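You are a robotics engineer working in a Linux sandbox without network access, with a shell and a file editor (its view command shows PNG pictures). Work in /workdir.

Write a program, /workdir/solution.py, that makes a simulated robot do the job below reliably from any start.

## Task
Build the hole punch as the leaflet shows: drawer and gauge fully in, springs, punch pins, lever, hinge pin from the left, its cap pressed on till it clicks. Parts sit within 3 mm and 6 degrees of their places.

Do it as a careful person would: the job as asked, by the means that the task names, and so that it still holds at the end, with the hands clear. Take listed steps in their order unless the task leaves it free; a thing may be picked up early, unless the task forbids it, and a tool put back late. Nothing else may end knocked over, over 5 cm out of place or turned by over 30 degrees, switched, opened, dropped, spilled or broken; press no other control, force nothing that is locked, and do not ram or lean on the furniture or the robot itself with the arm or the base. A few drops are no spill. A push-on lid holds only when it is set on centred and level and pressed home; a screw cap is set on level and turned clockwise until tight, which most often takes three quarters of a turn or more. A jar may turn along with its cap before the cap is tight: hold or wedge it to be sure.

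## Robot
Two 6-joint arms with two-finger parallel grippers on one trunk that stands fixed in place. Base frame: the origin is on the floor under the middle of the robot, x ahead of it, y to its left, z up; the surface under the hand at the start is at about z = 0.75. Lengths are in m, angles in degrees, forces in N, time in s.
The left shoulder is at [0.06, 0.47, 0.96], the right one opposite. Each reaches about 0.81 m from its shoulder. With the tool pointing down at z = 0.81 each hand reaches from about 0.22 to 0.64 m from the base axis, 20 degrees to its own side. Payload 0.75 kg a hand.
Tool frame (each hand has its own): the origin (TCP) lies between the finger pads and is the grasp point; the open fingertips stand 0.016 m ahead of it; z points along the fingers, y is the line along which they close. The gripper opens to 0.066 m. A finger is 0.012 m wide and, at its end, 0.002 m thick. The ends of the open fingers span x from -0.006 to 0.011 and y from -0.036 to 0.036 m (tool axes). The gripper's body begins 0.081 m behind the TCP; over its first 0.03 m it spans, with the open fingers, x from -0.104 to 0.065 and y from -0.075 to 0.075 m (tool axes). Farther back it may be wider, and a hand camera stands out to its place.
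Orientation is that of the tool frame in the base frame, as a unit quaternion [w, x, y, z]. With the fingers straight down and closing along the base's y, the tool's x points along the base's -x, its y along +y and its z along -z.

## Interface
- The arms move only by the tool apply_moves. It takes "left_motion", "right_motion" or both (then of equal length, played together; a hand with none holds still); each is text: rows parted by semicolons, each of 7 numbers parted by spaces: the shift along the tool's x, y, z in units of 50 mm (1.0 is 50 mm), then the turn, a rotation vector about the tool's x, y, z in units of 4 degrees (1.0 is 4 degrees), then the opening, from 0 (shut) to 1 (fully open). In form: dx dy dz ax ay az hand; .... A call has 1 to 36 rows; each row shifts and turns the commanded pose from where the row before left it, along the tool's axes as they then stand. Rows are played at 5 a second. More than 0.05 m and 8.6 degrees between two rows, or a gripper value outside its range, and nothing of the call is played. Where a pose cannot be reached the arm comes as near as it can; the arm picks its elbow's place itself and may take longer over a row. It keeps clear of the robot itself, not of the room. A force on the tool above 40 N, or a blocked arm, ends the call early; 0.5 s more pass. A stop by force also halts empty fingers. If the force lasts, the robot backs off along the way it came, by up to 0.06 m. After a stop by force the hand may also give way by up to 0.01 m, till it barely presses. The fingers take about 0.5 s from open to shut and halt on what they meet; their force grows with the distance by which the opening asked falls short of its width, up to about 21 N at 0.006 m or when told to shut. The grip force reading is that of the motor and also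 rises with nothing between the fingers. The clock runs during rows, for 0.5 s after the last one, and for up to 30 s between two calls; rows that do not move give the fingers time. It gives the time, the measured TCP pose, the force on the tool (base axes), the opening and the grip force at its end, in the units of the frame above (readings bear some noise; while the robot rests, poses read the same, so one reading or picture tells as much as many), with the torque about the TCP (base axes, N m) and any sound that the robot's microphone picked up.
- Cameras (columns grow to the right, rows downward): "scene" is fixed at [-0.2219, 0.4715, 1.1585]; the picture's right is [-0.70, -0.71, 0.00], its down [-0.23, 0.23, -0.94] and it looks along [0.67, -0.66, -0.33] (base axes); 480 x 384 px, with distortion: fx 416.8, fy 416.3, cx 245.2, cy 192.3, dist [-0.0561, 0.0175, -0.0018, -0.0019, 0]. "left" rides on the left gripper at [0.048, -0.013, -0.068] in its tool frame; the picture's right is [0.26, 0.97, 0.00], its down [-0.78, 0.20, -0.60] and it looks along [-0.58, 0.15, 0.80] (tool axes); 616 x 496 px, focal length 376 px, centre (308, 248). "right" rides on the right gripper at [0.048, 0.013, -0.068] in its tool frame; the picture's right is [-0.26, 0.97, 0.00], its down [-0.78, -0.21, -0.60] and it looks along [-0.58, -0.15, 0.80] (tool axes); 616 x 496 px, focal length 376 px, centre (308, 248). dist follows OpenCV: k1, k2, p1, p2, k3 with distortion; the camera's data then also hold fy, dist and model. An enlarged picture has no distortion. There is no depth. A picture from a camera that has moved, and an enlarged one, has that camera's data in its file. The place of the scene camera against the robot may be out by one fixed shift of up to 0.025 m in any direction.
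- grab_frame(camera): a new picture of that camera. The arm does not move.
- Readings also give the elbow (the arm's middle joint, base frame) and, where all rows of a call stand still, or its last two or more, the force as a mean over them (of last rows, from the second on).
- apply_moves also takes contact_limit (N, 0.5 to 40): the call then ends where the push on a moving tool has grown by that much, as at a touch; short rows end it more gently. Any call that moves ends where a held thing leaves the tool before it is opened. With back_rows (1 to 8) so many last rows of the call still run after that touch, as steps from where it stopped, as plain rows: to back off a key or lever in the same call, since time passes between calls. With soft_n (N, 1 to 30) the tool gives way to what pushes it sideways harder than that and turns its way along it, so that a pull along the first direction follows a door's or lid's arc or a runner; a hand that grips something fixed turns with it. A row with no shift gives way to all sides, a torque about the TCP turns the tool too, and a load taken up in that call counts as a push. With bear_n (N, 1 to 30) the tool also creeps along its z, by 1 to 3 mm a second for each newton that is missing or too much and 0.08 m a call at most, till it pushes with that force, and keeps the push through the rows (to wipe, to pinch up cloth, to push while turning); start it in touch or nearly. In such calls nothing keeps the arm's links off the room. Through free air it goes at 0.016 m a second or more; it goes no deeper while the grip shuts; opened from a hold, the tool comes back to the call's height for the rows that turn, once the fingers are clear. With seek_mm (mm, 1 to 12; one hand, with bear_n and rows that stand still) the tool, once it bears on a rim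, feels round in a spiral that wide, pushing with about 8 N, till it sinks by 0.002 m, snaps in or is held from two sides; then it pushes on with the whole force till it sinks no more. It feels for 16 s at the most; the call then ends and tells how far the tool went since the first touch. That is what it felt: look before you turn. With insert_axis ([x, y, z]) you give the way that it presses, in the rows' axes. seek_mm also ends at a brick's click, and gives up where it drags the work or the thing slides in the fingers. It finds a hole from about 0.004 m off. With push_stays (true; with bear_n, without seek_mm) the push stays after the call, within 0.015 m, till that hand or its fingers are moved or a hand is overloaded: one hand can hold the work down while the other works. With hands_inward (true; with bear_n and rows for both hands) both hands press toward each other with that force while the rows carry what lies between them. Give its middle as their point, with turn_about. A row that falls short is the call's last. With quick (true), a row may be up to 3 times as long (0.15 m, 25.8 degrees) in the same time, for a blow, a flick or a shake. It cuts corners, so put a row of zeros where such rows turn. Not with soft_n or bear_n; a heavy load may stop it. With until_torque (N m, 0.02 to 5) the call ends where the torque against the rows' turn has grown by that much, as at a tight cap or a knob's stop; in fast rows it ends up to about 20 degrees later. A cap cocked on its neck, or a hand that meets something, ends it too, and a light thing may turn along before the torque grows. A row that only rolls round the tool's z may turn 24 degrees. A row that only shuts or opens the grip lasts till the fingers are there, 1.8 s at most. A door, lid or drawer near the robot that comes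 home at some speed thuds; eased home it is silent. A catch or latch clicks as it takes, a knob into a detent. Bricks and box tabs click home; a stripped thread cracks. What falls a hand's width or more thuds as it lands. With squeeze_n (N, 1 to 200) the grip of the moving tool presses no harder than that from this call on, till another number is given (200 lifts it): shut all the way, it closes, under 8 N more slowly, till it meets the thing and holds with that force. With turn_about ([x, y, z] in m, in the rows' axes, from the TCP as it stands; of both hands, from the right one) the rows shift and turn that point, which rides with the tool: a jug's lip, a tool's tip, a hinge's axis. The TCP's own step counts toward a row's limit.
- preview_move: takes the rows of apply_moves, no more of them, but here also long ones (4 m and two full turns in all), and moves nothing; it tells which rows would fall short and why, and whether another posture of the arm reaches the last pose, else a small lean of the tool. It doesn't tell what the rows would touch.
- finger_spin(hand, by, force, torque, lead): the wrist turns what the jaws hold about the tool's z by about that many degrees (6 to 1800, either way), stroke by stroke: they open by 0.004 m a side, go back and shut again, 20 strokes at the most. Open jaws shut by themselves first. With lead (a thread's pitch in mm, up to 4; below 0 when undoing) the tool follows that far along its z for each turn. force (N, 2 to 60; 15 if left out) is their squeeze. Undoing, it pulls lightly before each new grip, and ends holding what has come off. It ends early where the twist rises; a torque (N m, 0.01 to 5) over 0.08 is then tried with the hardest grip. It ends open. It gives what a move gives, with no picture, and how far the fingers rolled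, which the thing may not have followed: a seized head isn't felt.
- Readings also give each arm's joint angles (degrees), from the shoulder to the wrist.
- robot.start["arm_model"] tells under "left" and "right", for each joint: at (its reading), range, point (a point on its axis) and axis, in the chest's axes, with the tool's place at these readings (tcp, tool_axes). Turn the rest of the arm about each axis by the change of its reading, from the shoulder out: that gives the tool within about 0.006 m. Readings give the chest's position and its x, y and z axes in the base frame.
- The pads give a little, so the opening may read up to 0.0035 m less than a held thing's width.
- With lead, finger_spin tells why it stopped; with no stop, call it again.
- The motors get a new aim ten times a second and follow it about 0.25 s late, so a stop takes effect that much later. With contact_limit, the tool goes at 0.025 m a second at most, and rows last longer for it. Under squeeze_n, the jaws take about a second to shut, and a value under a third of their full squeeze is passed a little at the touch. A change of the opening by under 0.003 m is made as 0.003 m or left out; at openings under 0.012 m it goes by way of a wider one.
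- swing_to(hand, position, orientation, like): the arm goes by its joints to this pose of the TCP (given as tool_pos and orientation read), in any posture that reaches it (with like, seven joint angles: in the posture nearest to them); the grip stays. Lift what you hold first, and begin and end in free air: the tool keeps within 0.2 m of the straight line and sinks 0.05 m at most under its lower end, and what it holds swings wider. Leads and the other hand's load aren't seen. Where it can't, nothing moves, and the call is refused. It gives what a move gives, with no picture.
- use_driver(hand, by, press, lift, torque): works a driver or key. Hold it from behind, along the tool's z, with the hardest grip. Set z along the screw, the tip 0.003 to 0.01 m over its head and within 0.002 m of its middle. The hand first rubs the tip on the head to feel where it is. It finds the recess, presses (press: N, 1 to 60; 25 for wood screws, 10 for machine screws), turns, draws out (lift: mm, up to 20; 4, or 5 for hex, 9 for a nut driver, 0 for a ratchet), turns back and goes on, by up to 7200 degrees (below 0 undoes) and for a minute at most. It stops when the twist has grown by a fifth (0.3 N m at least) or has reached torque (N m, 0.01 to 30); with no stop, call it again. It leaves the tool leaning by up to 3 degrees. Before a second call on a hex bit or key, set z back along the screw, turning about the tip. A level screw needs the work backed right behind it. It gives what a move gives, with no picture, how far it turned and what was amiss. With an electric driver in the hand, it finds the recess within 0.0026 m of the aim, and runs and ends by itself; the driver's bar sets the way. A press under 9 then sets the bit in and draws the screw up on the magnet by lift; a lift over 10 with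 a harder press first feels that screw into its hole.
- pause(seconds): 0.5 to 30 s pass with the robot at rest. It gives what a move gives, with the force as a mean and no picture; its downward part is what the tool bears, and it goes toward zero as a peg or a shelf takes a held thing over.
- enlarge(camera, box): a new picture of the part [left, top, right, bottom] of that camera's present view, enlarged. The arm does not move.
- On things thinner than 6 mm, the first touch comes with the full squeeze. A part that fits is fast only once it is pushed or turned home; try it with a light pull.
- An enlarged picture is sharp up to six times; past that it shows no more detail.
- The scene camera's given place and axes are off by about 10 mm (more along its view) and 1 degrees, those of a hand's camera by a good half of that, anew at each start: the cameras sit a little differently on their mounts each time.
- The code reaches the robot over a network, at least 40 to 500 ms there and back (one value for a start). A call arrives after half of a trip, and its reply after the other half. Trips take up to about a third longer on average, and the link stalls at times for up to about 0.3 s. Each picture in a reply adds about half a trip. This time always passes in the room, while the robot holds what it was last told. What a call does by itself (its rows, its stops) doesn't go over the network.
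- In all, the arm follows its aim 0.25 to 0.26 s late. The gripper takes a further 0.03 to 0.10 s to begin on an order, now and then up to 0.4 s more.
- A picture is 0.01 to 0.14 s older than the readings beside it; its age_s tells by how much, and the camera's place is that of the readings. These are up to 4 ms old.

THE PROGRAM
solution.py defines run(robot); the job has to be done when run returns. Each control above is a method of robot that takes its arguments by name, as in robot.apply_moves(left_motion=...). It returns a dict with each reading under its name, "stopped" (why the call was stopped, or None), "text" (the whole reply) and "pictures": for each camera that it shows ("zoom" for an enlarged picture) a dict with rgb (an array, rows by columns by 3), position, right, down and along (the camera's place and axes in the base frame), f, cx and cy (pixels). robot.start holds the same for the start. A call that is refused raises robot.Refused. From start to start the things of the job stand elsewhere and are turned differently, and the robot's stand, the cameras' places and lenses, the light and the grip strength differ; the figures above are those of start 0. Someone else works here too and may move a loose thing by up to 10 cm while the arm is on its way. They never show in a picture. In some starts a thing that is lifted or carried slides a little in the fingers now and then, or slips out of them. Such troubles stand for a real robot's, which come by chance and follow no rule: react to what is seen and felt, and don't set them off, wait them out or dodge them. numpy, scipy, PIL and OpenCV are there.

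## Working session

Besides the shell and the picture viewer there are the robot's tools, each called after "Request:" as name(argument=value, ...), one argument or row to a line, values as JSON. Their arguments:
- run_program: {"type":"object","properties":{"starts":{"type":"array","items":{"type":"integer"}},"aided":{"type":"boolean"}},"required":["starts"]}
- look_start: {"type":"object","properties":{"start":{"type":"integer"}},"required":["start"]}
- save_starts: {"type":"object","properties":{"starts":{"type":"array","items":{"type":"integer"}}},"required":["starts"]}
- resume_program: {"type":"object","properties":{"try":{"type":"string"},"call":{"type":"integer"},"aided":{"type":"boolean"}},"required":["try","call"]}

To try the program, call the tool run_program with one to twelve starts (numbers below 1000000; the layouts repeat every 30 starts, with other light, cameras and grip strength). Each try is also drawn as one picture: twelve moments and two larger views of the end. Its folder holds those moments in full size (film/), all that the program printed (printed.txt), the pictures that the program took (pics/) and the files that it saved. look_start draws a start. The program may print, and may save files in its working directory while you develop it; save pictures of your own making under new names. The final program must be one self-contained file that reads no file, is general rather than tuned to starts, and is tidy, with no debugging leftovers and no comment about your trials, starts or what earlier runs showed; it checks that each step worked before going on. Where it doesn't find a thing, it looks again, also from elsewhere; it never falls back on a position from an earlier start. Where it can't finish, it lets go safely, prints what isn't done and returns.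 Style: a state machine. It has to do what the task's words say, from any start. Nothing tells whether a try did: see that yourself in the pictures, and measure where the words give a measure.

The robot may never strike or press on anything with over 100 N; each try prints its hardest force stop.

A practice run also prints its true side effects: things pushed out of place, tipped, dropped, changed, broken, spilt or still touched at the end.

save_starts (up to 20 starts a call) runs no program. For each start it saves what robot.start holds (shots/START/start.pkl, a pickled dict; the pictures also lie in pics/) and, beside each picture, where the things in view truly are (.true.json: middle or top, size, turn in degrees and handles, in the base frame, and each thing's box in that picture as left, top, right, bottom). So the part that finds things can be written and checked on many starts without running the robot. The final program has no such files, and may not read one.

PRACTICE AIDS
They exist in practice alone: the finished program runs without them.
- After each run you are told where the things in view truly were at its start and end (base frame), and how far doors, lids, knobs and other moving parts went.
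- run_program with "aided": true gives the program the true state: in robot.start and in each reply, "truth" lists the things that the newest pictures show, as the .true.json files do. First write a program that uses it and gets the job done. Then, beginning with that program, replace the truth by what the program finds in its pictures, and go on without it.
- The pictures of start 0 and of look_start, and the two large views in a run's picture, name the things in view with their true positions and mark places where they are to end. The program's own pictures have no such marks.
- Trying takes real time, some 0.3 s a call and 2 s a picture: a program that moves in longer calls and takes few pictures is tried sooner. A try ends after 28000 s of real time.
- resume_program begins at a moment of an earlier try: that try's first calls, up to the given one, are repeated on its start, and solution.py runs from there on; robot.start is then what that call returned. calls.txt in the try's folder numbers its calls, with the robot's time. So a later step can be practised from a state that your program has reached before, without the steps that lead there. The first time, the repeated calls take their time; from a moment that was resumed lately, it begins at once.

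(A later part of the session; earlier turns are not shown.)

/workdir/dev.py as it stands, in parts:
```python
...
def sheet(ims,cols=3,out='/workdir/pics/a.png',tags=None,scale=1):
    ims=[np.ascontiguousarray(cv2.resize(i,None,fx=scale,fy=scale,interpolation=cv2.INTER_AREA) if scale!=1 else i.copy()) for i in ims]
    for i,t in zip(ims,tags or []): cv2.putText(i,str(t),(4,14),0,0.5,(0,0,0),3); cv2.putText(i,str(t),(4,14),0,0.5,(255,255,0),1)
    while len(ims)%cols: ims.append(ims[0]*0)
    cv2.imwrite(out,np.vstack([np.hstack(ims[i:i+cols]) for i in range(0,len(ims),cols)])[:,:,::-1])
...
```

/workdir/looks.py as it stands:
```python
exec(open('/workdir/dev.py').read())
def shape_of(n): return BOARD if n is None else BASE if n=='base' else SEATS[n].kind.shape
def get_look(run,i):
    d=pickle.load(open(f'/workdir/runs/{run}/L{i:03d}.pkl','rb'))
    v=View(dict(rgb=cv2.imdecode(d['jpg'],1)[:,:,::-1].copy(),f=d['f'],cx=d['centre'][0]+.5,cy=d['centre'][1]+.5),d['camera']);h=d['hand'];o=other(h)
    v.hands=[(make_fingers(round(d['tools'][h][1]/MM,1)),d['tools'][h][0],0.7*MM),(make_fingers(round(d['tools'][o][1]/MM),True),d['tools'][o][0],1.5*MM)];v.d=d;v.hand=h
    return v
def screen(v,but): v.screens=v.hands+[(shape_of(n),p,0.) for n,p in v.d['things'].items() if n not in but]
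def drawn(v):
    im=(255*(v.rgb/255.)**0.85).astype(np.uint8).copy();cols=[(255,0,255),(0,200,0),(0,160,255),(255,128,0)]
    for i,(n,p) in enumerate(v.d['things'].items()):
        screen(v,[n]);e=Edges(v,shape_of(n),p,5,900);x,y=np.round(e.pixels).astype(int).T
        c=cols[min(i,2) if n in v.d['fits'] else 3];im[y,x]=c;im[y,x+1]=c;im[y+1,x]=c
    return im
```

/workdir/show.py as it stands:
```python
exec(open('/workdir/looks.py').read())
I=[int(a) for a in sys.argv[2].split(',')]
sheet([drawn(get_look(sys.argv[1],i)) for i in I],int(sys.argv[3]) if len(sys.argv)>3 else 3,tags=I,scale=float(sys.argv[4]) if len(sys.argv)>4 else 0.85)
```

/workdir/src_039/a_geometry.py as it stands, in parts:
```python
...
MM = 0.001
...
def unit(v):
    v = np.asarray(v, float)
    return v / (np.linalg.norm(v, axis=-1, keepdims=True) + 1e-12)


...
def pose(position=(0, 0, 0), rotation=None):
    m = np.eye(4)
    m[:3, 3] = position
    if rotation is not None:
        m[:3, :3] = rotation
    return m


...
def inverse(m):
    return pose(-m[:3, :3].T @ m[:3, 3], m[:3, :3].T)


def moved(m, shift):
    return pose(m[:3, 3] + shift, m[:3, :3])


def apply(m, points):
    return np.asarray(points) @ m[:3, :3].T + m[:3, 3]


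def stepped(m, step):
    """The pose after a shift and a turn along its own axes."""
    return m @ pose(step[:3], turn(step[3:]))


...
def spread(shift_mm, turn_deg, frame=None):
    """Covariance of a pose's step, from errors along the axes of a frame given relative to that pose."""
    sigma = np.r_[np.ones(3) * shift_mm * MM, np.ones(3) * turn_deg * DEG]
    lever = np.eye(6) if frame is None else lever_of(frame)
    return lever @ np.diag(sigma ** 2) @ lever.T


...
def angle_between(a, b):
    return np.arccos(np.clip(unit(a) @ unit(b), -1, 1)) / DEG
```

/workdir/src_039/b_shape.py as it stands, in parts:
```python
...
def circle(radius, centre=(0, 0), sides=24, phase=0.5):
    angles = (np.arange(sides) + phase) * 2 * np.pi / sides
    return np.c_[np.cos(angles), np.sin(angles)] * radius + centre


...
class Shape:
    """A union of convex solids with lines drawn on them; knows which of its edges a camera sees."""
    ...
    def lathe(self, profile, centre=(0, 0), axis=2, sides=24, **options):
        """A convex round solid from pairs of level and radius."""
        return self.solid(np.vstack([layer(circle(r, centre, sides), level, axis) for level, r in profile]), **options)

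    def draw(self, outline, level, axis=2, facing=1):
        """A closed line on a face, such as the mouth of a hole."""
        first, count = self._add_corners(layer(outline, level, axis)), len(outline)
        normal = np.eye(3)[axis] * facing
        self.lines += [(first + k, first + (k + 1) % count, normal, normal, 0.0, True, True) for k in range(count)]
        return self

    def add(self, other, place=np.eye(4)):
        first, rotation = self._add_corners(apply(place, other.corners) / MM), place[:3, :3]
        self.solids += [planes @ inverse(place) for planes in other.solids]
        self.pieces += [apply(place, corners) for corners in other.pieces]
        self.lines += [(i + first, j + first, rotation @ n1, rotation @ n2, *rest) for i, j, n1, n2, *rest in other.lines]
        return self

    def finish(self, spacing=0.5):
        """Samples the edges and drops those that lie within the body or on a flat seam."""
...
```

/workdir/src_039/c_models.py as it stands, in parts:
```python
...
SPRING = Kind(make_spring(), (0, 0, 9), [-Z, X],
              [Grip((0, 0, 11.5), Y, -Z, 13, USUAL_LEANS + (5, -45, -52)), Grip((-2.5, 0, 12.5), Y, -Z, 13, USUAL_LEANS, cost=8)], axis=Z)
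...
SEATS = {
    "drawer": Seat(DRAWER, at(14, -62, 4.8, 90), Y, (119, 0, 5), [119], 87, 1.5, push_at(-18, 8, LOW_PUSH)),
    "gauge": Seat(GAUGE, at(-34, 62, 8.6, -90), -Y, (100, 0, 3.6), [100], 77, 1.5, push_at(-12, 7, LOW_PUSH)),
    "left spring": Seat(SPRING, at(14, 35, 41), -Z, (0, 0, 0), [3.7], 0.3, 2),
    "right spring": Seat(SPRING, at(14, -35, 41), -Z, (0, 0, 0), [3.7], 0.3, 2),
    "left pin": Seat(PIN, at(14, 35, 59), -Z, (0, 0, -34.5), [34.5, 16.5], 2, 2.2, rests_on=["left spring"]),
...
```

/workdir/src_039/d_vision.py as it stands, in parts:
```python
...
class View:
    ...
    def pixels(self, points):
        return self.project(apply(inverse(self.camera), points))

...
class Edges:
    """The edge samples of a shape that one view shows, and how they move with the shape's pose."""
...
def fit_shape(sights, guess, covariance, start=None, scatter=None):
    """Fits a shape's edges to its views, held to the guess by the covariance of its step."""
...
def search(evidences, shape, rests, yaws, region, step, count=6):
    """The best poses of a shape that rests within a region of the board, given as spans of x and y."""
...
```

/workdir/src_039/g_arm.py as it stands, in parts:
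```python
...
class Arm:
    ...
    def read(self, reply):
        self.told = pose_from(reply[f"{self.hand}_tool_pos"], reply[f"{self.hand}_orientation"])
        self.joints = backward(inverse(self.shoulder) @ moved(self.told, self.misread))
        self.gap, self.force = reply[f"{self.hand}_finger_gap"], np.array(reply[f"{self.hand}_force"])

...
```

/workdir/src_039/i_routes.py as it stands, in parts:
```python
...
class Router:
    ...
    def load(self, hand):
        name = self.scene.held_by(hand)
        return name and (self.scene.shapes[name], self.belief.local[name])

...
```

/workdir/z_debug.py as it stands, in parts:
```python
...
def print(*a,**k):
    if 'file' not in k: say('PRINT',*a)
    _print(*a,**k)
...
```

```bash
cd /workdir && cat > v3.py <<'EOF'
exec(open('/workdir/looks.py').read())
run=sys.argv[1];n=sys.argv[2];ims=[];I=[int(a) for a in sys.argv[3].split(',')]
for i in I:
    v=get_look(run,i);P=v.d['things']['base']@SEATS[n].pose;c=v.pixels(apply(P,SEATS[n].mark)).astype(int);r=int(sys.argv[4]) if len(sys.argv)>4 else 70
    for im in ((255*(v.rgb/255.)**0.6).astype(np.uint8),drawn(v)):
        im=cv2.copyMakeBorder(im,r,r,r,r,0);ims.append(cv2.resize(im[c[1]:c[1]+2*r,c[0]:c[0]+2*r],(380,380),interpolation=cv2.INTER_CUBIC))
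cv2.imwrite('pics/a.png',np.vstack([np.hstack(ims[0::2]),np.hstack(ims[1::2])])[:,:,::-1])
EOF
python3 v3.py 039_start54 "hinge pin" 275,281,287
```

```text
(no output)
```

View /workdir/pics/a.png

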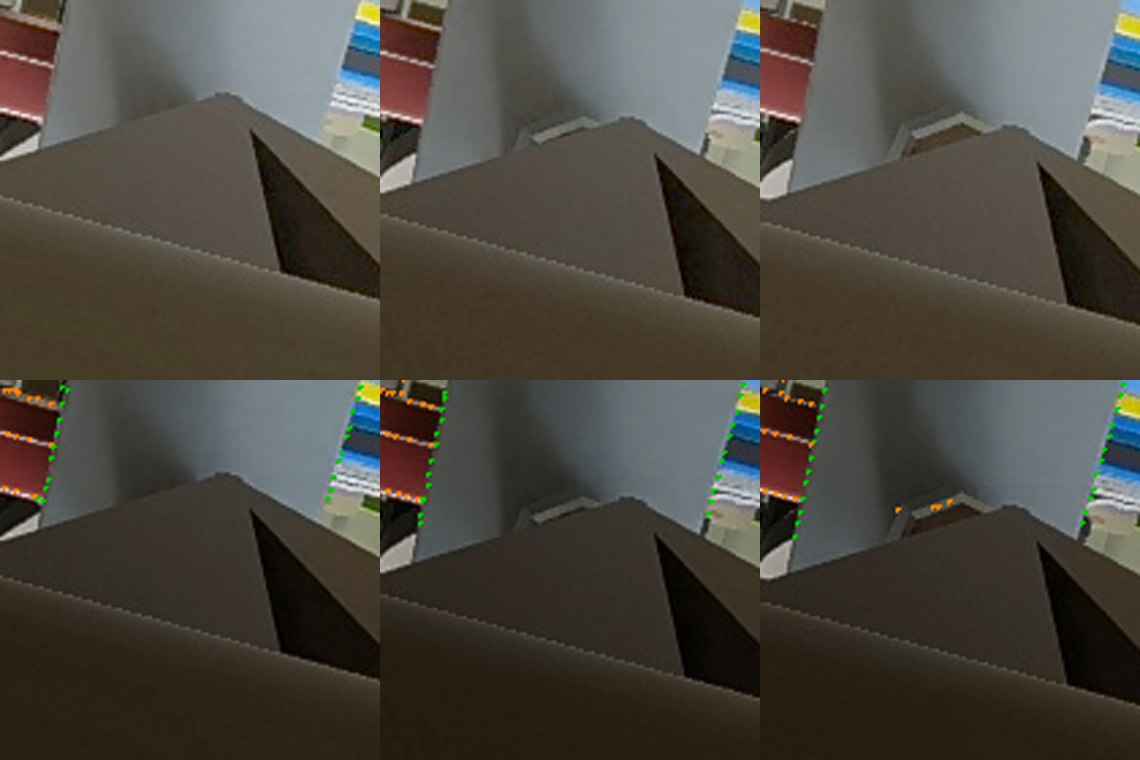

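```bash
cd /workdir && awk '/==== S.* pick left spring/{c++} c>=1' runs/039_start95/out.txt | cut -c1-165 | sed 's/ rot \[.*//' | head -110
```

```text
[157] ==== S15 pick left spring ('right', 28) cpu 51 t 316.2
[159] L69 right z1.0 board:0.92/287(0.8,0.1d) left spring:0.73/54(2.7,0.3d)
[160] L70 right z3.0 board:0.55/52(0.1,0.0d) left spring:0.72/156(0.0,0.8d)
[162] L71 right z2.8 board:0.55/41(0.2,0.0d) left spring:0.67/175(0.3,0.2d)
[168] L72 right z2.5 board:0.74/107(0.4,0.2d) left spring:0.54/173(0.9,1.0d)
[168] picked left spring right 28 gap 12.0 slip [ 0.08  0.1  -0.2   0.17  1.04 -0.01]
[168] ==== S16 insert left spring ('right', 28) cpu 52 t 335.9
[171] L73 right z1.0 board:0.92/239(1.0,0.1d) base:0.71/490(0.2,0.1d)
[172] watch left True [ 43.62 253.9  110.83]
[173] L74 left z1.0 board:0.84/407(0.7,0.2d) base:0.70/364(0.3,0.1d)
[175] L75 left z1.0 board:0.84/396(0.1,0.0d) base:0.69/354(0.1,0.0d) left spring:0.62/18(0.7,0.1d)
[176] L76 left z4.3 board:0.99/59(0.0,0.0d) base:0.69/490(0.1,0.0d) left spring:0.52/62(1.2,0.6d)
[177] L77 right z1.0 board:0.95/139(0.3,0.1d) base:0.69/490(0.4,0.1d) left spring:0.55/72(0.2,0.1d)
[178] L78 right z1.6 board:0.94/90(0.0,0.0d) base:0.71/465(0.1,0.0d) left spring:0.49/106(0.1,0.3d)
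[178]    F r look short 17.9 aside [0.4 1.4]
[179]    F r peck 0.2 short 5.1 aside [-0.1  2. ]
[180] L79 left z4.4 board:0.99/32(0.0,0.0d) base:0.70/485(0.4,0.1d) left spring:0.43/62(0.3,0.1d)
[181] L80 right z1.6 board:0.94/116(0.2,0.1d) base:0.72/400(0.3,0.1d) left spring:0.47/105(0.0,0.1d)
[181]    F r look short 5.3 aside [-0.2  1.8]
[182]    F r slide 8.7 short 7.8 aside [-0.5  0.5]
[183] L81 left z4.4 board:0.99/38(0.0,0.0d) base:0.73/490(0.6,0.1d) left spring:0.49/64(0.4,0.1d)
[184] L82 right z1.7 board:0.94/115(0.1,0.0d) base:0.72/405(0.7,0.1d) left spring:0.65/100(4.0,0.3d)
[184]    F r look short 4.7 aside [2.9 0.6]
[185]    F r slide 8.7 short 8.1 aside [-0. -1.]
[186] L83 left z4.3 board:0.99/42(0.0,0.0d) base:0.72/490(0.1,0.1d) left spring:0.26/81!(0.0,0.0d)
[187] L84 right z1.7 board:0.93/117(0.2,0.0d) base:0.70/394(0.1,0.1d) left spring:0.66/106(0.3,0.2d)
[187]    F r look short 8.3 aside [-0.  -0.8]
[187]    rim done 8.3 [-0.  -0.8]
[188]    F r peck 5.7 short 6.3 aside [-0.8 -0.9]
[189]    F r peck 5.7 short 5.4 aside [1.  0.8]
[190]    F r peck 5.7 short 5.6 aside [-0.9 -1.2]
[191]    F r peck 5.7 short 6.1 aside [-0.8  0.1]
[192]    F r go_on 0.3 short 1.9 aside [-0.5  0.3]
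[193]    F r go_on -1.1 short 2.1 aside [ 1. -1.]
[194] L85 left z4.3 board:0.99/32(0.0,0.0d) base:0.68/480(1.0,0.0d) left spring:0.29/61!(0.0,0.0d)
[195] L86 right z1.7 board:0.94/120(0.4,0.0d) base:0.69/358(0.5,0.0d) left spring:0.64/85(0.1,0.1d)
[195]    F r look short 1.8 aside [ 0.8 -1. ]
[196]    F r slide 0.3 short 2.0 aside [ 0.4 -1. ]
[197] L87 left z4.3 board:0.99/31(0.0,0.0d) base:0.69/482(0.5,0.0d) left spring:0.30/52!(0.0,0.0d)
[198] L88 right z1.7 board:0.96/121(0.4,0.0d) base:0.72/363(0.4,0.0d) left spring:0.64/85(0.2,0.1d)
[198]    F r look short 1.7 aside [ 0.4 -2.3]
[199]    F r slide -0.7 short 1.8 aside [ 0.8 -2. ]
[200] L89 left z4.3 board:0.99/30(0.0,0.0d) base:0.69/471(0.1,0.0d) left spring:0.20/50!(0.0,0.0d)
[201] L90 right z1.7 board:0.94/121(0.2,0.0d) base:0.70/365(0.4,0.0d) left spring:0.63/85(0.0,0.1d)
[201]    F r look short 1.8 aside [ 0.8 -1.7]
[202]    F r slide -1.7 short 1.6 aside [ 0.9 -1.8]
[203] L91 left z4.3 board:0.99/31(0.0,0.0d) base:0.69/471(0.1,0.0d) left spring:0.26/54!(0.0,0.0d)
[204] L92 right z1.7 board:0.93/121(0.0,0.0d) base:0.71/362(0.2,0.0d) left spring:0.63/85(0.1,0.1d)
[204]    F r look short 1.6 aside [ 1.  -1.7]
[206] ==== S17 check left spring ('right', 28) cpu 59 t 393.7
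[207] L93 right z1.0 board:0.91/200(0.3,0.0d) base:0.68/490(0.1,0.0d) left spring:0.56/57(3.3,1.5d)
[208] L94 right z3.2 board:0.98/16(0.1,0.0d) base:0.67/490(0.1,0.0d) left spring:0.53/176(1.0,1.2d)
[209] L95 left z1.0 board:0.84/411(0.2,0.0d) base:0.72/338(0.1,0.0d) left spring:0.41/36(0.6,0.0d)
[210] L96 left z5.0 board:1.00/77(0.0,0.0d) base:0.68/460(0.1,0.0d) left spring:0.53/126(3.4,3.6d)
[212] watch right True [-53.07 194.93 134.59]
[213] L97 right z1.0 board:0.87/333(1.1,0.2d) base:0.71/490(0.2,0.0d) left spring:0.41/35(2.0,1.1d)
[214] L98 right z5.0 board:0.82/129(0.0,0.0d) base:0.61/490(0.2,0.0d) left spring:0.30/162!(0.0,0.0d)
[214] prefers left spring False
[214] examine left spring True [-0.43  5.15  1.65]
[214] PRINT Trouble in check: the left spring sits wrongly
[214] ==== S18 recover left spring ('right', 28) cpu 64 t 405.0
[218] L99 left z1.0 board:0.94/344(0.9,0.3d) base:0.72/399(0.2,0.1d)
[220] ==== S19 choose left spring ('right', 28) cpu 64 t 432.4
[220] ==== S20 pick left spring ('right', 20) cpu 66 t 432.4
[222] L100 right z1.0 board:0.94/364(0.3,0.0d) left spring:0.79/49(0.3,0.3d)
[223] L101 right z3.2 board:0.85/170(0.6,0.1d) left spring:0.58/157(0.2,0.9d)
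[225] L102 right z2.8 board:0.76/176(0.4,0.1d) left spring:0.62/197(0.4,0.7d)
[234] L103 right z2.6 board:0.76/97(0.3,0.1d) left spring:0.59/170(0.6,3.6d)
[234] picked left spring right 20 gap 11.6 slip [ 0.78  0.1  -3.76  0.04 -3.14 -0.39]
[234] ==== S21 insert left spring ('right', 20) cpu 67 t 459.5
[236] L104 right z1.0 board:0.93/205(0.6,0.1d) base:0.70/490(0.1,0.1d)
[237] watch left True [-146.38  239.74  233.78]
[238] L105 left z1.0 board:0.81/430(0.9,0.2d) base:0.64/376(0.4,0.0d)
[240] L106 left z1.0 board:0.83/373(0.3,0.1d) base:0.64/333(0.2,0.0d) left spring:0.63/6!(0.0,0.0d)
[241] L107 left z5.0 board:0.91/83(0.1,0.0d) base:0.64/490(0.7,0.1d) left spring:0.50/33(0.6,0.9d)
[242] L108 right z1.0 board:0.95/98(0.1,0.0d) base:0.68/490(0.3,0.0d) left spring:0.72/63(0.3,0.2d)
[243] L109 right z1.7 board:0.94/132(0.0,0.0d) base:0.67/413(0.1,0.0d) left spring:0.62/94(0.1,0.2d)
[243]    F r look short 12.6 aside [ 1.8 -0.2]
[244]    F r peck 0.2 short 3.7 aside [2.3 3.4]
[245] L110 left z5.0 board:0.92/49(0.0,0.0d) base:0.64/490(0.3,0.1d) left spring:0.63/28(0.3,0.0d)
[246] L111 right z1.7 board:0.96/114(0.2,0.1d) base:0.67/398(0.2,0.1d) left spring:0.63/75(0.0,0.2d)
[246]    F r look short 4.0 aside [1.9 3.3]
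[247]    F r slide 8.7 short 6.8 aside [-0.9  1.8]
[248] L112 left z5.0 board:0.91/43(0.0,0.0d) base:0.64/490(0.3,0.0d) left spring:0.61/35(0.2,0.1d)
[249] L113 right z1.7 board:0.95/112(0.1,0.0d) base:0.66/395(0.2,0.1d) left spring:0.65/94(0.0,0.2d)
[249]    F r look short 6.8 aside [-0.7  1.7]
[250]    F r slide 8.7 short 8.8 aside [ 0.4 -0.2]
[251] L114 left z5.0 board:0.90/63(0.0,0.0d) base:0.63/490(0.2,0.0d) left spring:0.61/36(0.2,0.0d)
[252] L115 right z1.7 board:0.95/123(0.1,0.0d) base:0.67/382(0.1,0.1d) left spring:0.63/95(0.1,0.1d)
[252]    F r look short 8.7 aside [ 0.6 -0.5]
[252]    rim done 8.7 [ 0.6 -0.5]
[253]    F r peck 5.7 short 4.7 aside [-0.3 -0.6]
[254]    F r go_on 0.3 short 3.2 aside [ 0.5 -1.1]
[255] L116 left z5.0 board:0.91/28(0.0,0.0d) base:0.64/490(0.1,0.0d) left spring:0.59/19(0.1,0.0d)
[256] L117 right z1.7 board:0.96/103(0.2,0.0d) base:0.66/367(0.2,0.1d) left spring:0.59/75(0.0,0.1d)
[256]    F r look short 3.2 aside [ 0.4 -1. ]
[257]    F r slide 9.7 short 9.7 aside [ 0.5 -1.5]
[258] L118 left z5.0 board:0.89/69(0.0,0.0d) base:0.64/490(0.1,0.0d) left spring:0.57/37(0.2,0.0d)
[259] L119 right z1.7 board:0.96/126(0.1,0.0d) base:0.68/386(0.2,0.1d) left spring:0.62/97(0.0,0.0d)
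[259]    F r look short 9.9 aside [ 0.3 -1.4]
[260]    F r peck 5.7 short 5.4 aside [1.6 2. ]
[261]    F r peck 5.7 short 4.6 aside [-1.6  0.2]
[262]    F r peck 5.7 short 5.5 aside [-1.2  0.5]
[263]    F r go_on 0.3 short 3.1 aside [-0.2 -0.9]
[264] L120 left z5.0 board:0.92/25(0.0,0.0d) base:0.65/490(0.1,0.0d) left spring:0.57/19(0.0,0.0d)
[265] L121 right z1.7 board:0.96/106(0.1,0.0d) base:0.66/358(0.1,0.0d) left spring:0.65/76(0.0,0.0d)
[265]    F r look short 3.3 aside [-0.  -0.8]
[266]    F r slide 9.7 short 9.3 aside [-0.3  1.6]
[267] L122 left z5.0 board:0.90/62(0.0,0.0d) base:0.64/490(0.1,0.0d) left spring:0.52/35(0.2,0.0d)
[268] L123 right z1.7 board:0.95/125(0.2,0.0d) base:0.67/413(0.2,0.1d) left spring:0.63/94(0.0,0.0d)
```

```bash
cd /workdir && python3 show.py 039_start95 70,72,79,80,81,82,86,94,96 3 0.7
```

```text
(no output)
```

View /workdir/pics/a.png

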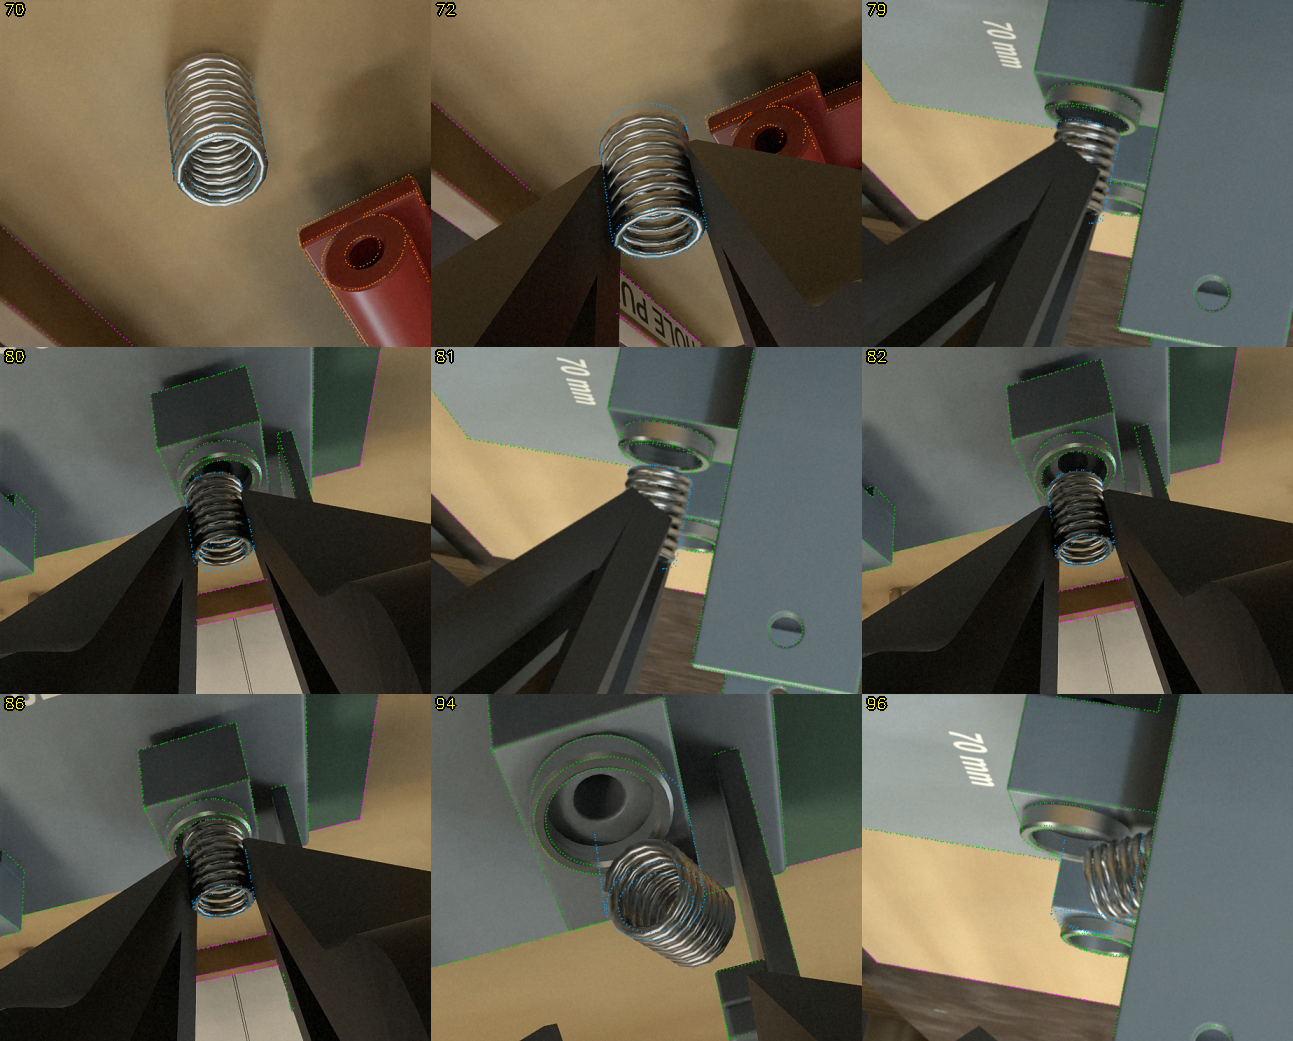

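```bash
cd /workdir && cat > v4.py <<'EOF'
exec(open('/workdir/looks.py').read())
run=sys.argv[1];n=sys.argv[2];ims=[];sh=shape_of(n)
rng=np.random.default_rng(0)
for grp in sys.argv[3:]:
    V=[get_look(run,int(i)) for i in grp.split(',')]
    for v in V: screen(v,[n])
    P=V[-1].d['things'][n];S=[(v,sh) for v in V];F=[]
    tool=V[-1].d['tools'][V[-1].hand][0]
    C=spread(3,10,pose(sh.middle));L=np.linalg.cholesky(C)
    for k in range(40): F.append(fit_shape(S,P,C*2,stepped(P,L@rng.normal(size=6)*(k>0)),C/9))
    F.sort(key=lambda f:-f.support);f0=fit_shape(S,P,spread(.05,.05));print(grp,'belief',round(f0.support,2),f0.count)
    for f in F[:40:5]:
        d=(inverse(tool)@f.pose,inverse(tool)@P);print('   ',round(f.support,2),f.count,'foot world',((f.pose-P)[:3,3]*1000).round(1),'top',((apply(f.pose,[0,0,.0174])-apply(P,[0,0,.0174]))*1000).round(1),'tilt',round(angle_between(f.pose[:3,2],P[:3,2]),1))
    for v in V:
        c=v.pixels(apply(P,sh.middle)).astype(int);r=int(0.014*v.f/np.linalg.norm(P[:3,3]-v.camera[:3,3]));k=400/(2*r)
        im=cv2.resize(cv2.copyMakeBorder(v.rgb,r,r,r,r,0)[c[1]:c[1]+2*r,c[0]:c[0]+2*r],(400,400),interpolation=cv2.INTER_CUBIC)
        for Q,col in((P,(0,160,255)),(F[0].pose,(255,0,0))):
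            for p in Edges(v,sh,Q,3).pixels: cv2.circle(im,tuple(int(x) for x in (p-c+r+.5)*k),1,col,-1)
        ims.append(im)
sheet(ims,3,scale=1)
EOF
python3 v4.py 039_start95 "left spring" 71 72 79,80 81,82
```

```text
71 belief 0.74 156
    0.74 155 foot world [ 0.  -0.1 -0. ] top [ 0.   0.1 -0. ] tilt 0.4
    0.64 150 foot world [ 1.2  3.  -1.1] top [-0.9 -2.2 -1.9] tilt 19.0
    0.57 186 foot world [0.4 0.9 2.2] top [-1.5 -3.6  1.6] tilt 16.4
    0.53 154 foot world [ 2.8 -0.8 -1.3] top [ 0.6  1.1 -1.5] tilt 9.5
    0.46 143 foot world [ 3.2 -0.4 -3.5] top [-2.7 -3.2 -4.7] tilt 22.1
    0.33 150 foot world [1.6 6.7 0.3] top [1.8 7.  0.3] tilt 1.1
    0.26 153 foot world [-8.6 -3.1 -3.3] top [-6.2 -0.3 -3.8] tilt 12.3
    0.23 181 foot world [3.2 1.2 3.5] top [6.2 1.7 3.2] tilt 10.1
72 belief 0.51 176
    0.61 165 foot world [ 2.3  4.5 -3.1] top [ 1.1  4.5 -3.1] tilt 4.0
    0.47 149 foot world [-2.3  4.4 -2.8] top [-0.2  4.4 -3. ] tilt 7.1
    0.44 170 foot world [-2.3  1.2 -1. ] top [-1.6 -2.9 -1.4] tilt 14.0
    0.42 154 foot world [-1.6 -1.5 -1.2] top [ 1.6  1.4 -1.9] tilt 14.5
    0.38 95 foot world [0.1 2.8 2.5] top [-9.1  3.2 -0.1] tilt 31.9
    0.35 170 foot world [-7.2 -1.7 -4.5] top [-2.8 -4.  -5.2] tilt 16.4
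    0.33 154 foot world [-1.   1.6  4.3] top [-1.4  0.4  4.3] tilt 4.0
    0.29 127 foot world [-5.5  2.  -4. ] top [-7.4 -0.1 -4.2] tilt 9.6
79,80 belief 0.45 160
    0.57 119 foot world [-1.1 -0.  -1.7] top [-0.9 -0.  -1.7] tilt 0.9
    0.51 131 foot world [-2.3 -0.4 -0.3] top [-3.9  1.5 -0.4] tilt 8.4
    0.49 156 foot world [-0.5 -0.5  5.3] top [-2.1  0.3  5.2] tilt 6.0
    0.46 89 foot world [ 1.7 -0.5 -3.9] top [-2.9  3.3 -4.9] tilt 20.0
    0.44 113 foot world [-0.4  0.7 -2.9] top [ 2.7  2.9 -3.3] tilt 12.7
    0.42 173 foot world [-2.1 -0.8  1.9] top [2.3 0.4 1.3] tilt 15.4
    0.39 150 foot world [-1.   1.8  4.5] top [1.1 0.2 4.3] tilt 8.8
    0.34 94 foot world [-2.5 -7.9 -2.2] top [ 1.2 -9.4 -2.7] tilt 13.2
81,82 belief 0.43 166
    0.53 117 foot world [-2.1  1.9 -1.5] top [-3.8  1.2 -1.6] tilt 6.2
    0.51 119 foot world [-3.4  1.5 -1.8] top [-2.8  0.6 -1.8] tilt 3.8
    0.49 145 foot world [-2.1  2.4  3.3] top [-7.7 -0.3  2.1] tilt 21.2
    0.46 121 foot world [-1.4 -2.9 -1.8] top [ 1.9 -2.9 -2.1] tilt 10.9
    0.44 127 foot world [ 0.8  5.  -4. ] top [-0.5  7.2 -4.2] tilt 8.4
    0.41 177 foot world [ 0.3 -0.5  5.6] top [-0.3  0.4  5.6] tilt 3.6
    0.36 127 foot world [ 0.6  9.  -0.3] top [-1.3  2.8 -1.6] tilt 21.9
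    0.33 156 foot world [2.6 0.5 3.9] top [6.6 4.8 2.9] tilt 19.7
```

View /workdir/pics/a.png

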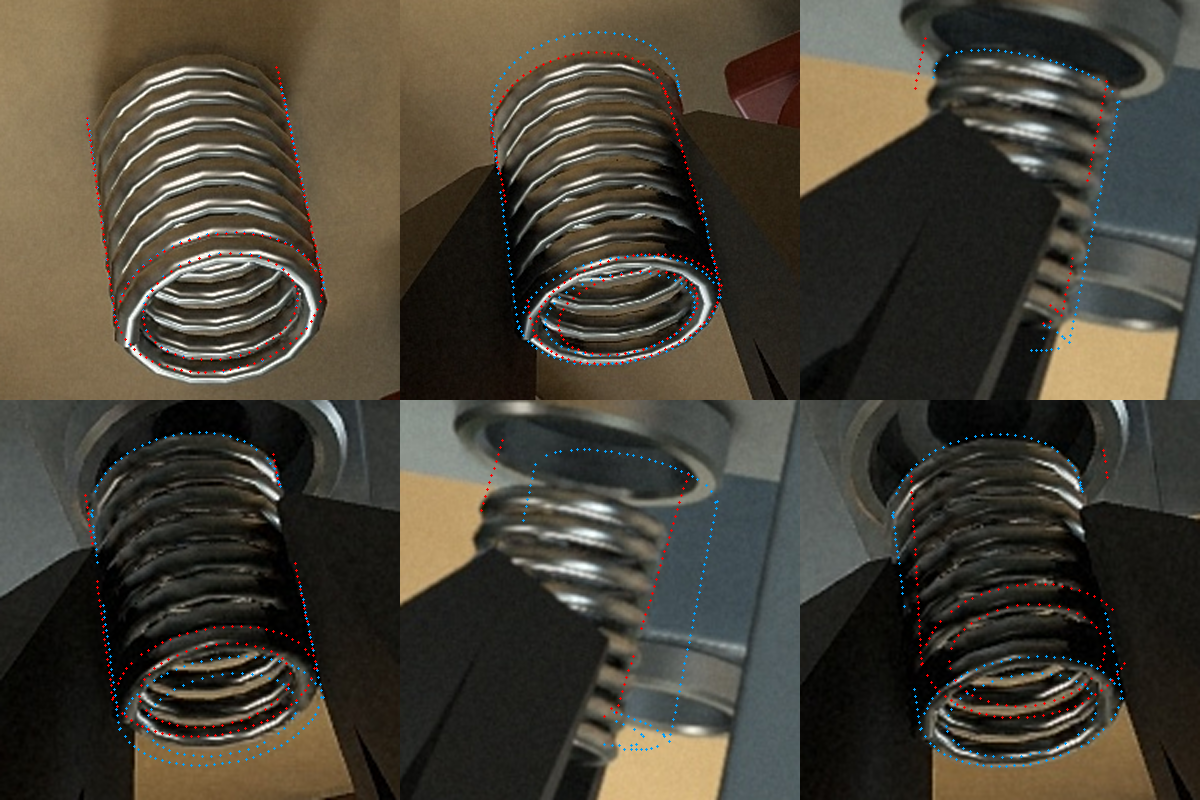

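```bash
cd /workdir && python3 - <<'EOF'
import json,glob
S=set()
for f in glob.glob('shots/*/pics/*.true.json'):
    for t in json.load(open(f))['things']:
        if t['name']=='return spring': S.add(tuple(t['size']))
print(S)
EOF
cat > v5.py <<'EOF'
exec(open('/workdir/looks.py').read())
import re
C=[]
for f in sorted(glob.glob('runs/039_*/out.txt')):
    st=''
    for l in open(f):
        if '====' in l: st=l
        m=re.search(r'L(\d+) (\w+) z([345]\.\d).* (\w+ spring):([\d.]+)/(\d+)',l)
        if m and 'check' in st and int(m[6])>100:
            v=get_look(f.split('/')[1],int(m[1]));P=v.d['things'][m[4]];d=P[:3,3]-v.camera[:3,3]
            C.append((angle_between(d,-Z),f.split('/')[1],int(m[1]),m[4],np.linalg.norm(d)))
C.sort(reverse=True);ims=[];print([(round(c[0]),c[1][9:],c[2]) for c in C[:8]])
for a,run,i,n,dist in C[:8]:
    v=get_look(run,i);P=v.d['things']['base']@SEATS[n].pose;c=v.pixels(apply(P,[0,0,.009])).astype(int);r=int(0.0135*v.f/dist);k=340/(2*r)
    im=cv2.resize(cv2.copyMakeBorder(v.rgb,r,r,r,r,0)[c[1]:c[1]+2*r,c[0]:c[0]+2*r],(340,340),interpolation=cv2.INTER_CUBIC)
    for p in Edges(v,SPRING.shape,P,6).pixels: cv2.circle(im,tuple(int(x) for x in (p-c+r+.5)*k),1,(255,0,0),-1)
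    ims.append(im[::-1,::-1].copy())
sheet(ims,4,scale=1)
EOF
python3 v5.py
```

```text
{(0.013, 0.013, 0.018)}
[(73, '78', 117), (73, '54', 107), (72, '95', 96), (72, '51', 100), (72, '33', 99), (63, '50', 95), (63, '54', 87), (63, '51', 154)]
```

View /workdir/pics/a.png

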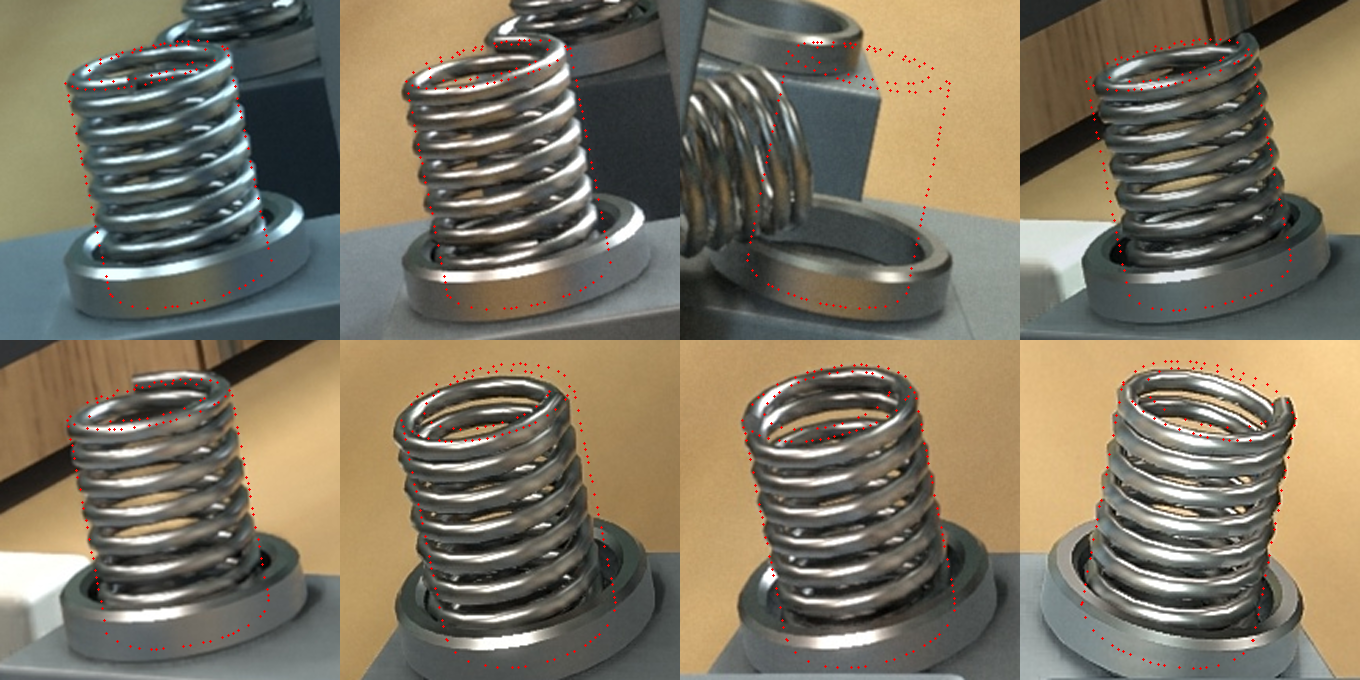

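```bash
cd /workdir && sed -n '1,156p' src/b_shape.py
```

```text
# ---------------------------------------------------------------- solid models

def circle(radius, centre=(0, 0), sides=24, phase=0.5):
    angles = (np.arange(sides) + phase) * 2 * np.pi / sides
    return np.c_[np.cos(angles), np.sin(angles)] * radius + centre


def octagon(across_flats):
    return circle(across_flats / 2 / np.cos(np.pi / 8), sides=8)


def rectangle(a, b):
    return np.array([[a[0], b[0]], [a[1], b[0]], [a[1], b[1]], [a[0], b[1]]], float)


def layer(outline, level, axis=2):
    """A flat outline placed at a level along an axis."""
    return np.insert(np.asarray(outline, float), axis, level, axis=1)


class Shape:
    """A union of convex solids with lines drawn on them; knows which of its edges a camera sees."""

    def __init__(self):
        self.corners = np.zeros((0, 3))
        self.solids, self.pieces, self.lines = [], [], []
        self.sketches = {}

    def _add_corners(self, points):
        first = len(self.corners)
        self.corners = np.vstack([self.corners, np.asarray(points, float) * MM])
        return first

    def solid(self, points, bevel=0.0, edges=True, creases=True):
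        first = self._add_corners(points)
        hull = ConvexHull(self.corners[first:])
        planes = hull.equations
        self.pieces.append(hull.points)
        self.solids.append(planes[np.unique(planes.round(5), axis=0, return_index=True)[1]])
        for face, others in enumerate(hull.neighbors if edges else []):
            for k, other in enumerate(others):
                bend = planes[face, :3] @ planes[other, :3]
                if other > face and bend < 0.9999:
                    i, j = np.delete(hull.simplices[face], k) + first
                    crease = creases and bend < 0.9
                    self.lines.append((i, j, planes[face, :3], planes[other, :3], bevel * MM * (bend < 0.9), crease, False))
        return self

    def prism(self, outline, span, axis=2, **options):
        return self.solid(np.vstack([layer(outline, level, axis) for level in span]), **options)

    def box(self, x, y, z, **options):
        return self.prism(rectangle(sorted(x), sorted(y)), z, **options)

    def lathe(self, profile, centre=(0, 0), axis=2, sides=24, **options):
        """A convex round solid from pairs of level and radius."""
        return self.solid(np.vstack([layer(circle(r, centre, sides), level, axis) for level, r in profile]), **options)

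    def draw(self, outline, level, axis=2, facing=1):
        """A closed line on a face, such as the mouth of a hole."""
        first, count = self._add_corners(layer(outline, level, axis)), len(outline)
        normal = np.eye(3)[axis] * facing
        self.lines += [(first + k, first + (k + 1) % count, normal, normal, 0.0, True, True) for k in range(count)]
        return self

    def add(self, other, place=np.eye(4)):
        first, rotation = self._add_corners(apply(place, other.corners) / MM), place[:3, :3]
        self.solids += [planes @ inverse(place) for planes in other.solids]
        self.pieces += [apply(place, corners) for corners in other.pieces]
        self.lines += [(i + first, j + first, rotation @ n1, rotation @ n2, *rest) for i, j, n1, n2, *rest in other.lines]
        return self

    def finish(self, spacing=0.5):
        """Samples the edges and drops those that lie within the body or on a flat seam."""
        self.planes = np.vstack(self.solids)
        self.first_plane = np.cumsum([0] + [len(s) for s in self.solids[:-1]])
        self.spacing = spacing * MM
        self.middle = (self.corners.min(0) + self.corners.max(0)) / 2
        self.radius = np.linalg.norm(self.corners - self.middle, axis=1).max()
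        i, j, n1, n2, bevel, crease, drawn = (np.array(column) for column in zip(*self.lines))
        run = self.corners[j] - self.corners[i]
        counts = np.maximum(1, np.round(np.linalg.norm(run, axis=1) / self.spacing)).astype(int)
        line = np.repeat(np.arange(len(i)), counts)
        share = np.concatenate([(np.arange(n) + 0.5) / n for n in counts])
        point = self.corners[i][line] + run[line] * share[:, None]
        n1, n2, bevel, crease, drawn = n1[line], n2[line], bevel[line], crease[line], drawn[line]
        cosine = (n1 * n2).sum(1, keepdims=True)
        along1, along2 = unit(n1 * cosine - n2), unit(n2 * cosine - n1)
        open1 = self.distance(point + (n1 * 0.05 + along1 * 0.1) * MM) > 0
        open2 = self.distance(point + (n2 * 0.05 + along2 * 0.1) * MM) > 0
        free = self.distance(point + unit(n1 + n2) * 0.1 * MM) > 0
        convex = open1 & open2 & free
        hollow = (open1 ^ open2) & ~free & crease & ~drawn
        n1, n2 = (np.where((hollow & open2)[:, None], -n1, n1), np.where((hollow & open1)[:, None], -n2, n2))
        keep = convex | hollow | (drawn & free)
        self.line, self.share, self.ends = line[keep], share[keep], np.c_[i, j]
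        self.point, self.tangent, self.n1, self.n2 = point[keep], unit(run)[line][keep], n1[keep], n2[keep]
        self.bevel, self.crease, self.flat = (bevel * convex)[keep], crease[keep], (hollow | drawn)[keep]
        self.rank = (np.arange(len(self.point)) * 0.6180339887) % 1
        self.feelers = point[np.unique(np.round(point / (4 * MM)), axis=0, return_index=True)[1]]
        return self

    def distance(self, points):
        """About how far the points are from the body; below zero inside it."""
        heights = points @ self.planes[:, :3].T + self.planes[:, 3]
        return np.maximum.reduceat(heights, self.first_plane, axis=1).min(1)

    def hides(self, eye, points, swell=0.0):
        """Tells for each point whether the body lies between it and the eye."""
        start = (self.planes[:, :3] @ eye + self.planes[:, 3] - swell).astype(np.float32)
        rate = ((points - eye) @ self.planes[:, :3].T).astype(np.float32)
        rate[np.abs(rate) < 1e-9] = 1e-9
        crossing = -start / rate
        enter = np.maximum.reduceat(np.where(rate < 0, crossing, 0), self.first_plane, axis=1)
        leave = np.minimum.reduceat(np.where(rate > 0, crossing, 1), self.first_plane, axis=1)
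        return (enter < leave).any(1)

    def edges_facing(self, eye):
        """Indices and places of the edge samples that face the eye, and which of them are outlines."""
        sight = unit(eye - self.point)
        front1, front2 = (self.n1 * sight).sum(1), (self.n2 * sight).sum(1)
        outline = (front1 * front2 < 0) & ~self.flat
        index = np.flatnonzero(outline | (self.crease & (front1 > 0.08) & (front2 > 0.08)))
        middle = unit(self.n1[index] + self.n2[index])
        side = unit(np.cross(self.tangent[index], sight[index]))
        side *= np.sign((side * middle).sum(1))[:, None]
        outward = np.where(outline[index, None], side, middle)
        inset = middle / (middle * self.n1[index]).sum(1, keepdims=True)
        place = self.point[index] + self.bevel[index, None] * (outward - inset)
        return index, place, self.point[index] + middle * 0.15 * MM, outline[index]



    def sketch(self, eye):
        """A few edge points, with their directions, as they show from about that side."""
        key = tuple(np.round(unit(eye - self.middle) * 5).astype(int))
        if key not in self.sketches:
            index, points, probes, outline = self.edges_facing(eye)
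            length = np.linalg.norm(np.cross(self.tangent[index], unit(eye - points)), axis=1) * (0.3 + 0.7 * outline)
            order = np.argsort(self.rank[index] / (length + 1e-6))[:600]
            order = order[~self.hides(eye, probes[order])][:int(np.clip(self.radius / MM, 40, 150))]
            self.sketches[key] = points[order], self.tangent[index[order]]
        return self.sketches[key]

    def gap_to(self, other, relative, within=0.03):
        """The least distance to another shape, whose pose is given in this one's frame."""
        gap = within
        for a, b, m in ((self, other, relative), (other, self, inverse(relative))):
            if np.linalg.norm(apply(m, b.middle) - a.middle) < a.radius + b.radius + within:
                points = apply(m, b.feelers)
                points = points[((points > a.corners.min(0) - within) & (points < a.corners.max(0) + within)).all(1)]
                if len(points):
                    gap = min(gap, a.distance(points).min())
        return gap
```

```bash
cd /workdir && cat > v6.py <<'EOF'
exec(open('/workdir/looks.py').read())
import re
def spr(lo,hi,r=6.35,ri=4.7,b=0.7): return Shape().lathe([(lo,r),(hi,r)],bevel=b).draw(circle(ri),hi).finish()
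VAR={'old':spr(0,17.4),'1.2-16.8':spr(1.2,16.8),'.6-16.8':spr(.6,16.8),'1.2-16.8b.4':spr(1.2,16.8,b=.4),'1.6-16.4':spr(1.6,16.4,ri=5),'1.2-16.8 ri5':spr(1.2,16.8,ri=5.1),'r6.2':spr(1.2,16.8,6.2),'r6.5':spr(1.2,16.8,6.5)}
G=[]
for f in sorted(glob.glob('runs/03[89]_*/out.txt')):
    st='';prev=[];got=0
    for l in open(f):
        if '====' in l: st=l;got=0;prev=[]
        m=re.search(r'L(\d+) (\w+) z(\d\.\d).* (\w+ spring):([\d.]+)/(\d+)',l)
        if m and 'insert' in st and float(m[3])>1: prev.append((int(m[1]),m[2],m[4]))
        if 'F ' in l and ' look ' in l:
            if len(prev)==2 and got==0: G.append((f.split('/')[1],prev))
            got+=1;prev=[]
rng=np.random.default_rng(0);R=[]
for run,pr in G:
    n=pr[0][2];V=[get_look(run,p[0]) for p in pr]
    for v in V: screen(v,[n])
    P=V[-1].d['things'][n];row=[]
    for k,sh in VAR.items():
        C=spread(1,3,pose(sh.middle));c0=[Edges(v,sh,P).count for v in V]
        F=[fit_shape([(v,sh) for v in V],P,C,moved(P,Z*dz*MM),C/4) for dz in(0,-1,1)];f=max(F,key=lambda f:f.support)
        own=fit_shape([(V[1],sh)],f.pose,spread(3,5,pose(sh.middle)),f.pose,spread(.3,1));s=unit(P[:3,3]-V[1].camera[:3,3])
        row.append([f.support,(f.pose-P)[2,3]*1000,(apply(own.pose,sh.middle)-apply(f.pose,sh.middle))@s*1000,own.support])
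    R.append(row)
R=np.array(R);print(len(R))
for i,k in enumerate(VAR): print(f'{k:14}','sup',R[:,i,0].mean().round(3),'min',R[:,i,0].min().round(2),'dz',R[:,i,1].mean().round(2),R[:,i,1].std().round(2),'own depth',R[:,i,2].mean().round(2),R[:,i,2].std().round(2),'own sup',R[:,i,3].mean().round(3))
EOF
time python3 v6.py
```

```text
32
old            sup 0.58 min 0.47 dz -0.06 0.78 own depth 0.79 0.73 own sup 0.627
1.2-16.8       sup 0.636 min 0.46 dz 0.15 0.75 own depth 0.5 0.75 own sup 0.671
.6-16.8        sup 0.615 min 0.47 dz 0.21 0.67 own depth 0.48 0.8 own sup 0.657
1.2-16.8b.4    sup 0.624 min 0.5 dz 0.2 0.69 own depth 0.72 1.16 own sup 0.675
1.6-16.4       sup 0.642 min 0.5 dz 0.35 0.78 own depth 0.24 0.76 own sup 0.673
1.2-16.8 ri5   sup 0.629 min 0.49 dz 0.07 0.75 own depth 0.6 1.22 own sup 0.67
r6.2           sup 0.635 min 0.5 dz 0.2 0.77 own depth 0.21 1.0 own sup 0.679
r6.5           sup 0.619 min 0.45 dz 0.03 0.65 own depth 0.62 0.81 own sup 0.664
real	0m29.697s
user	0m29.557s
sys	0m0.128s
```

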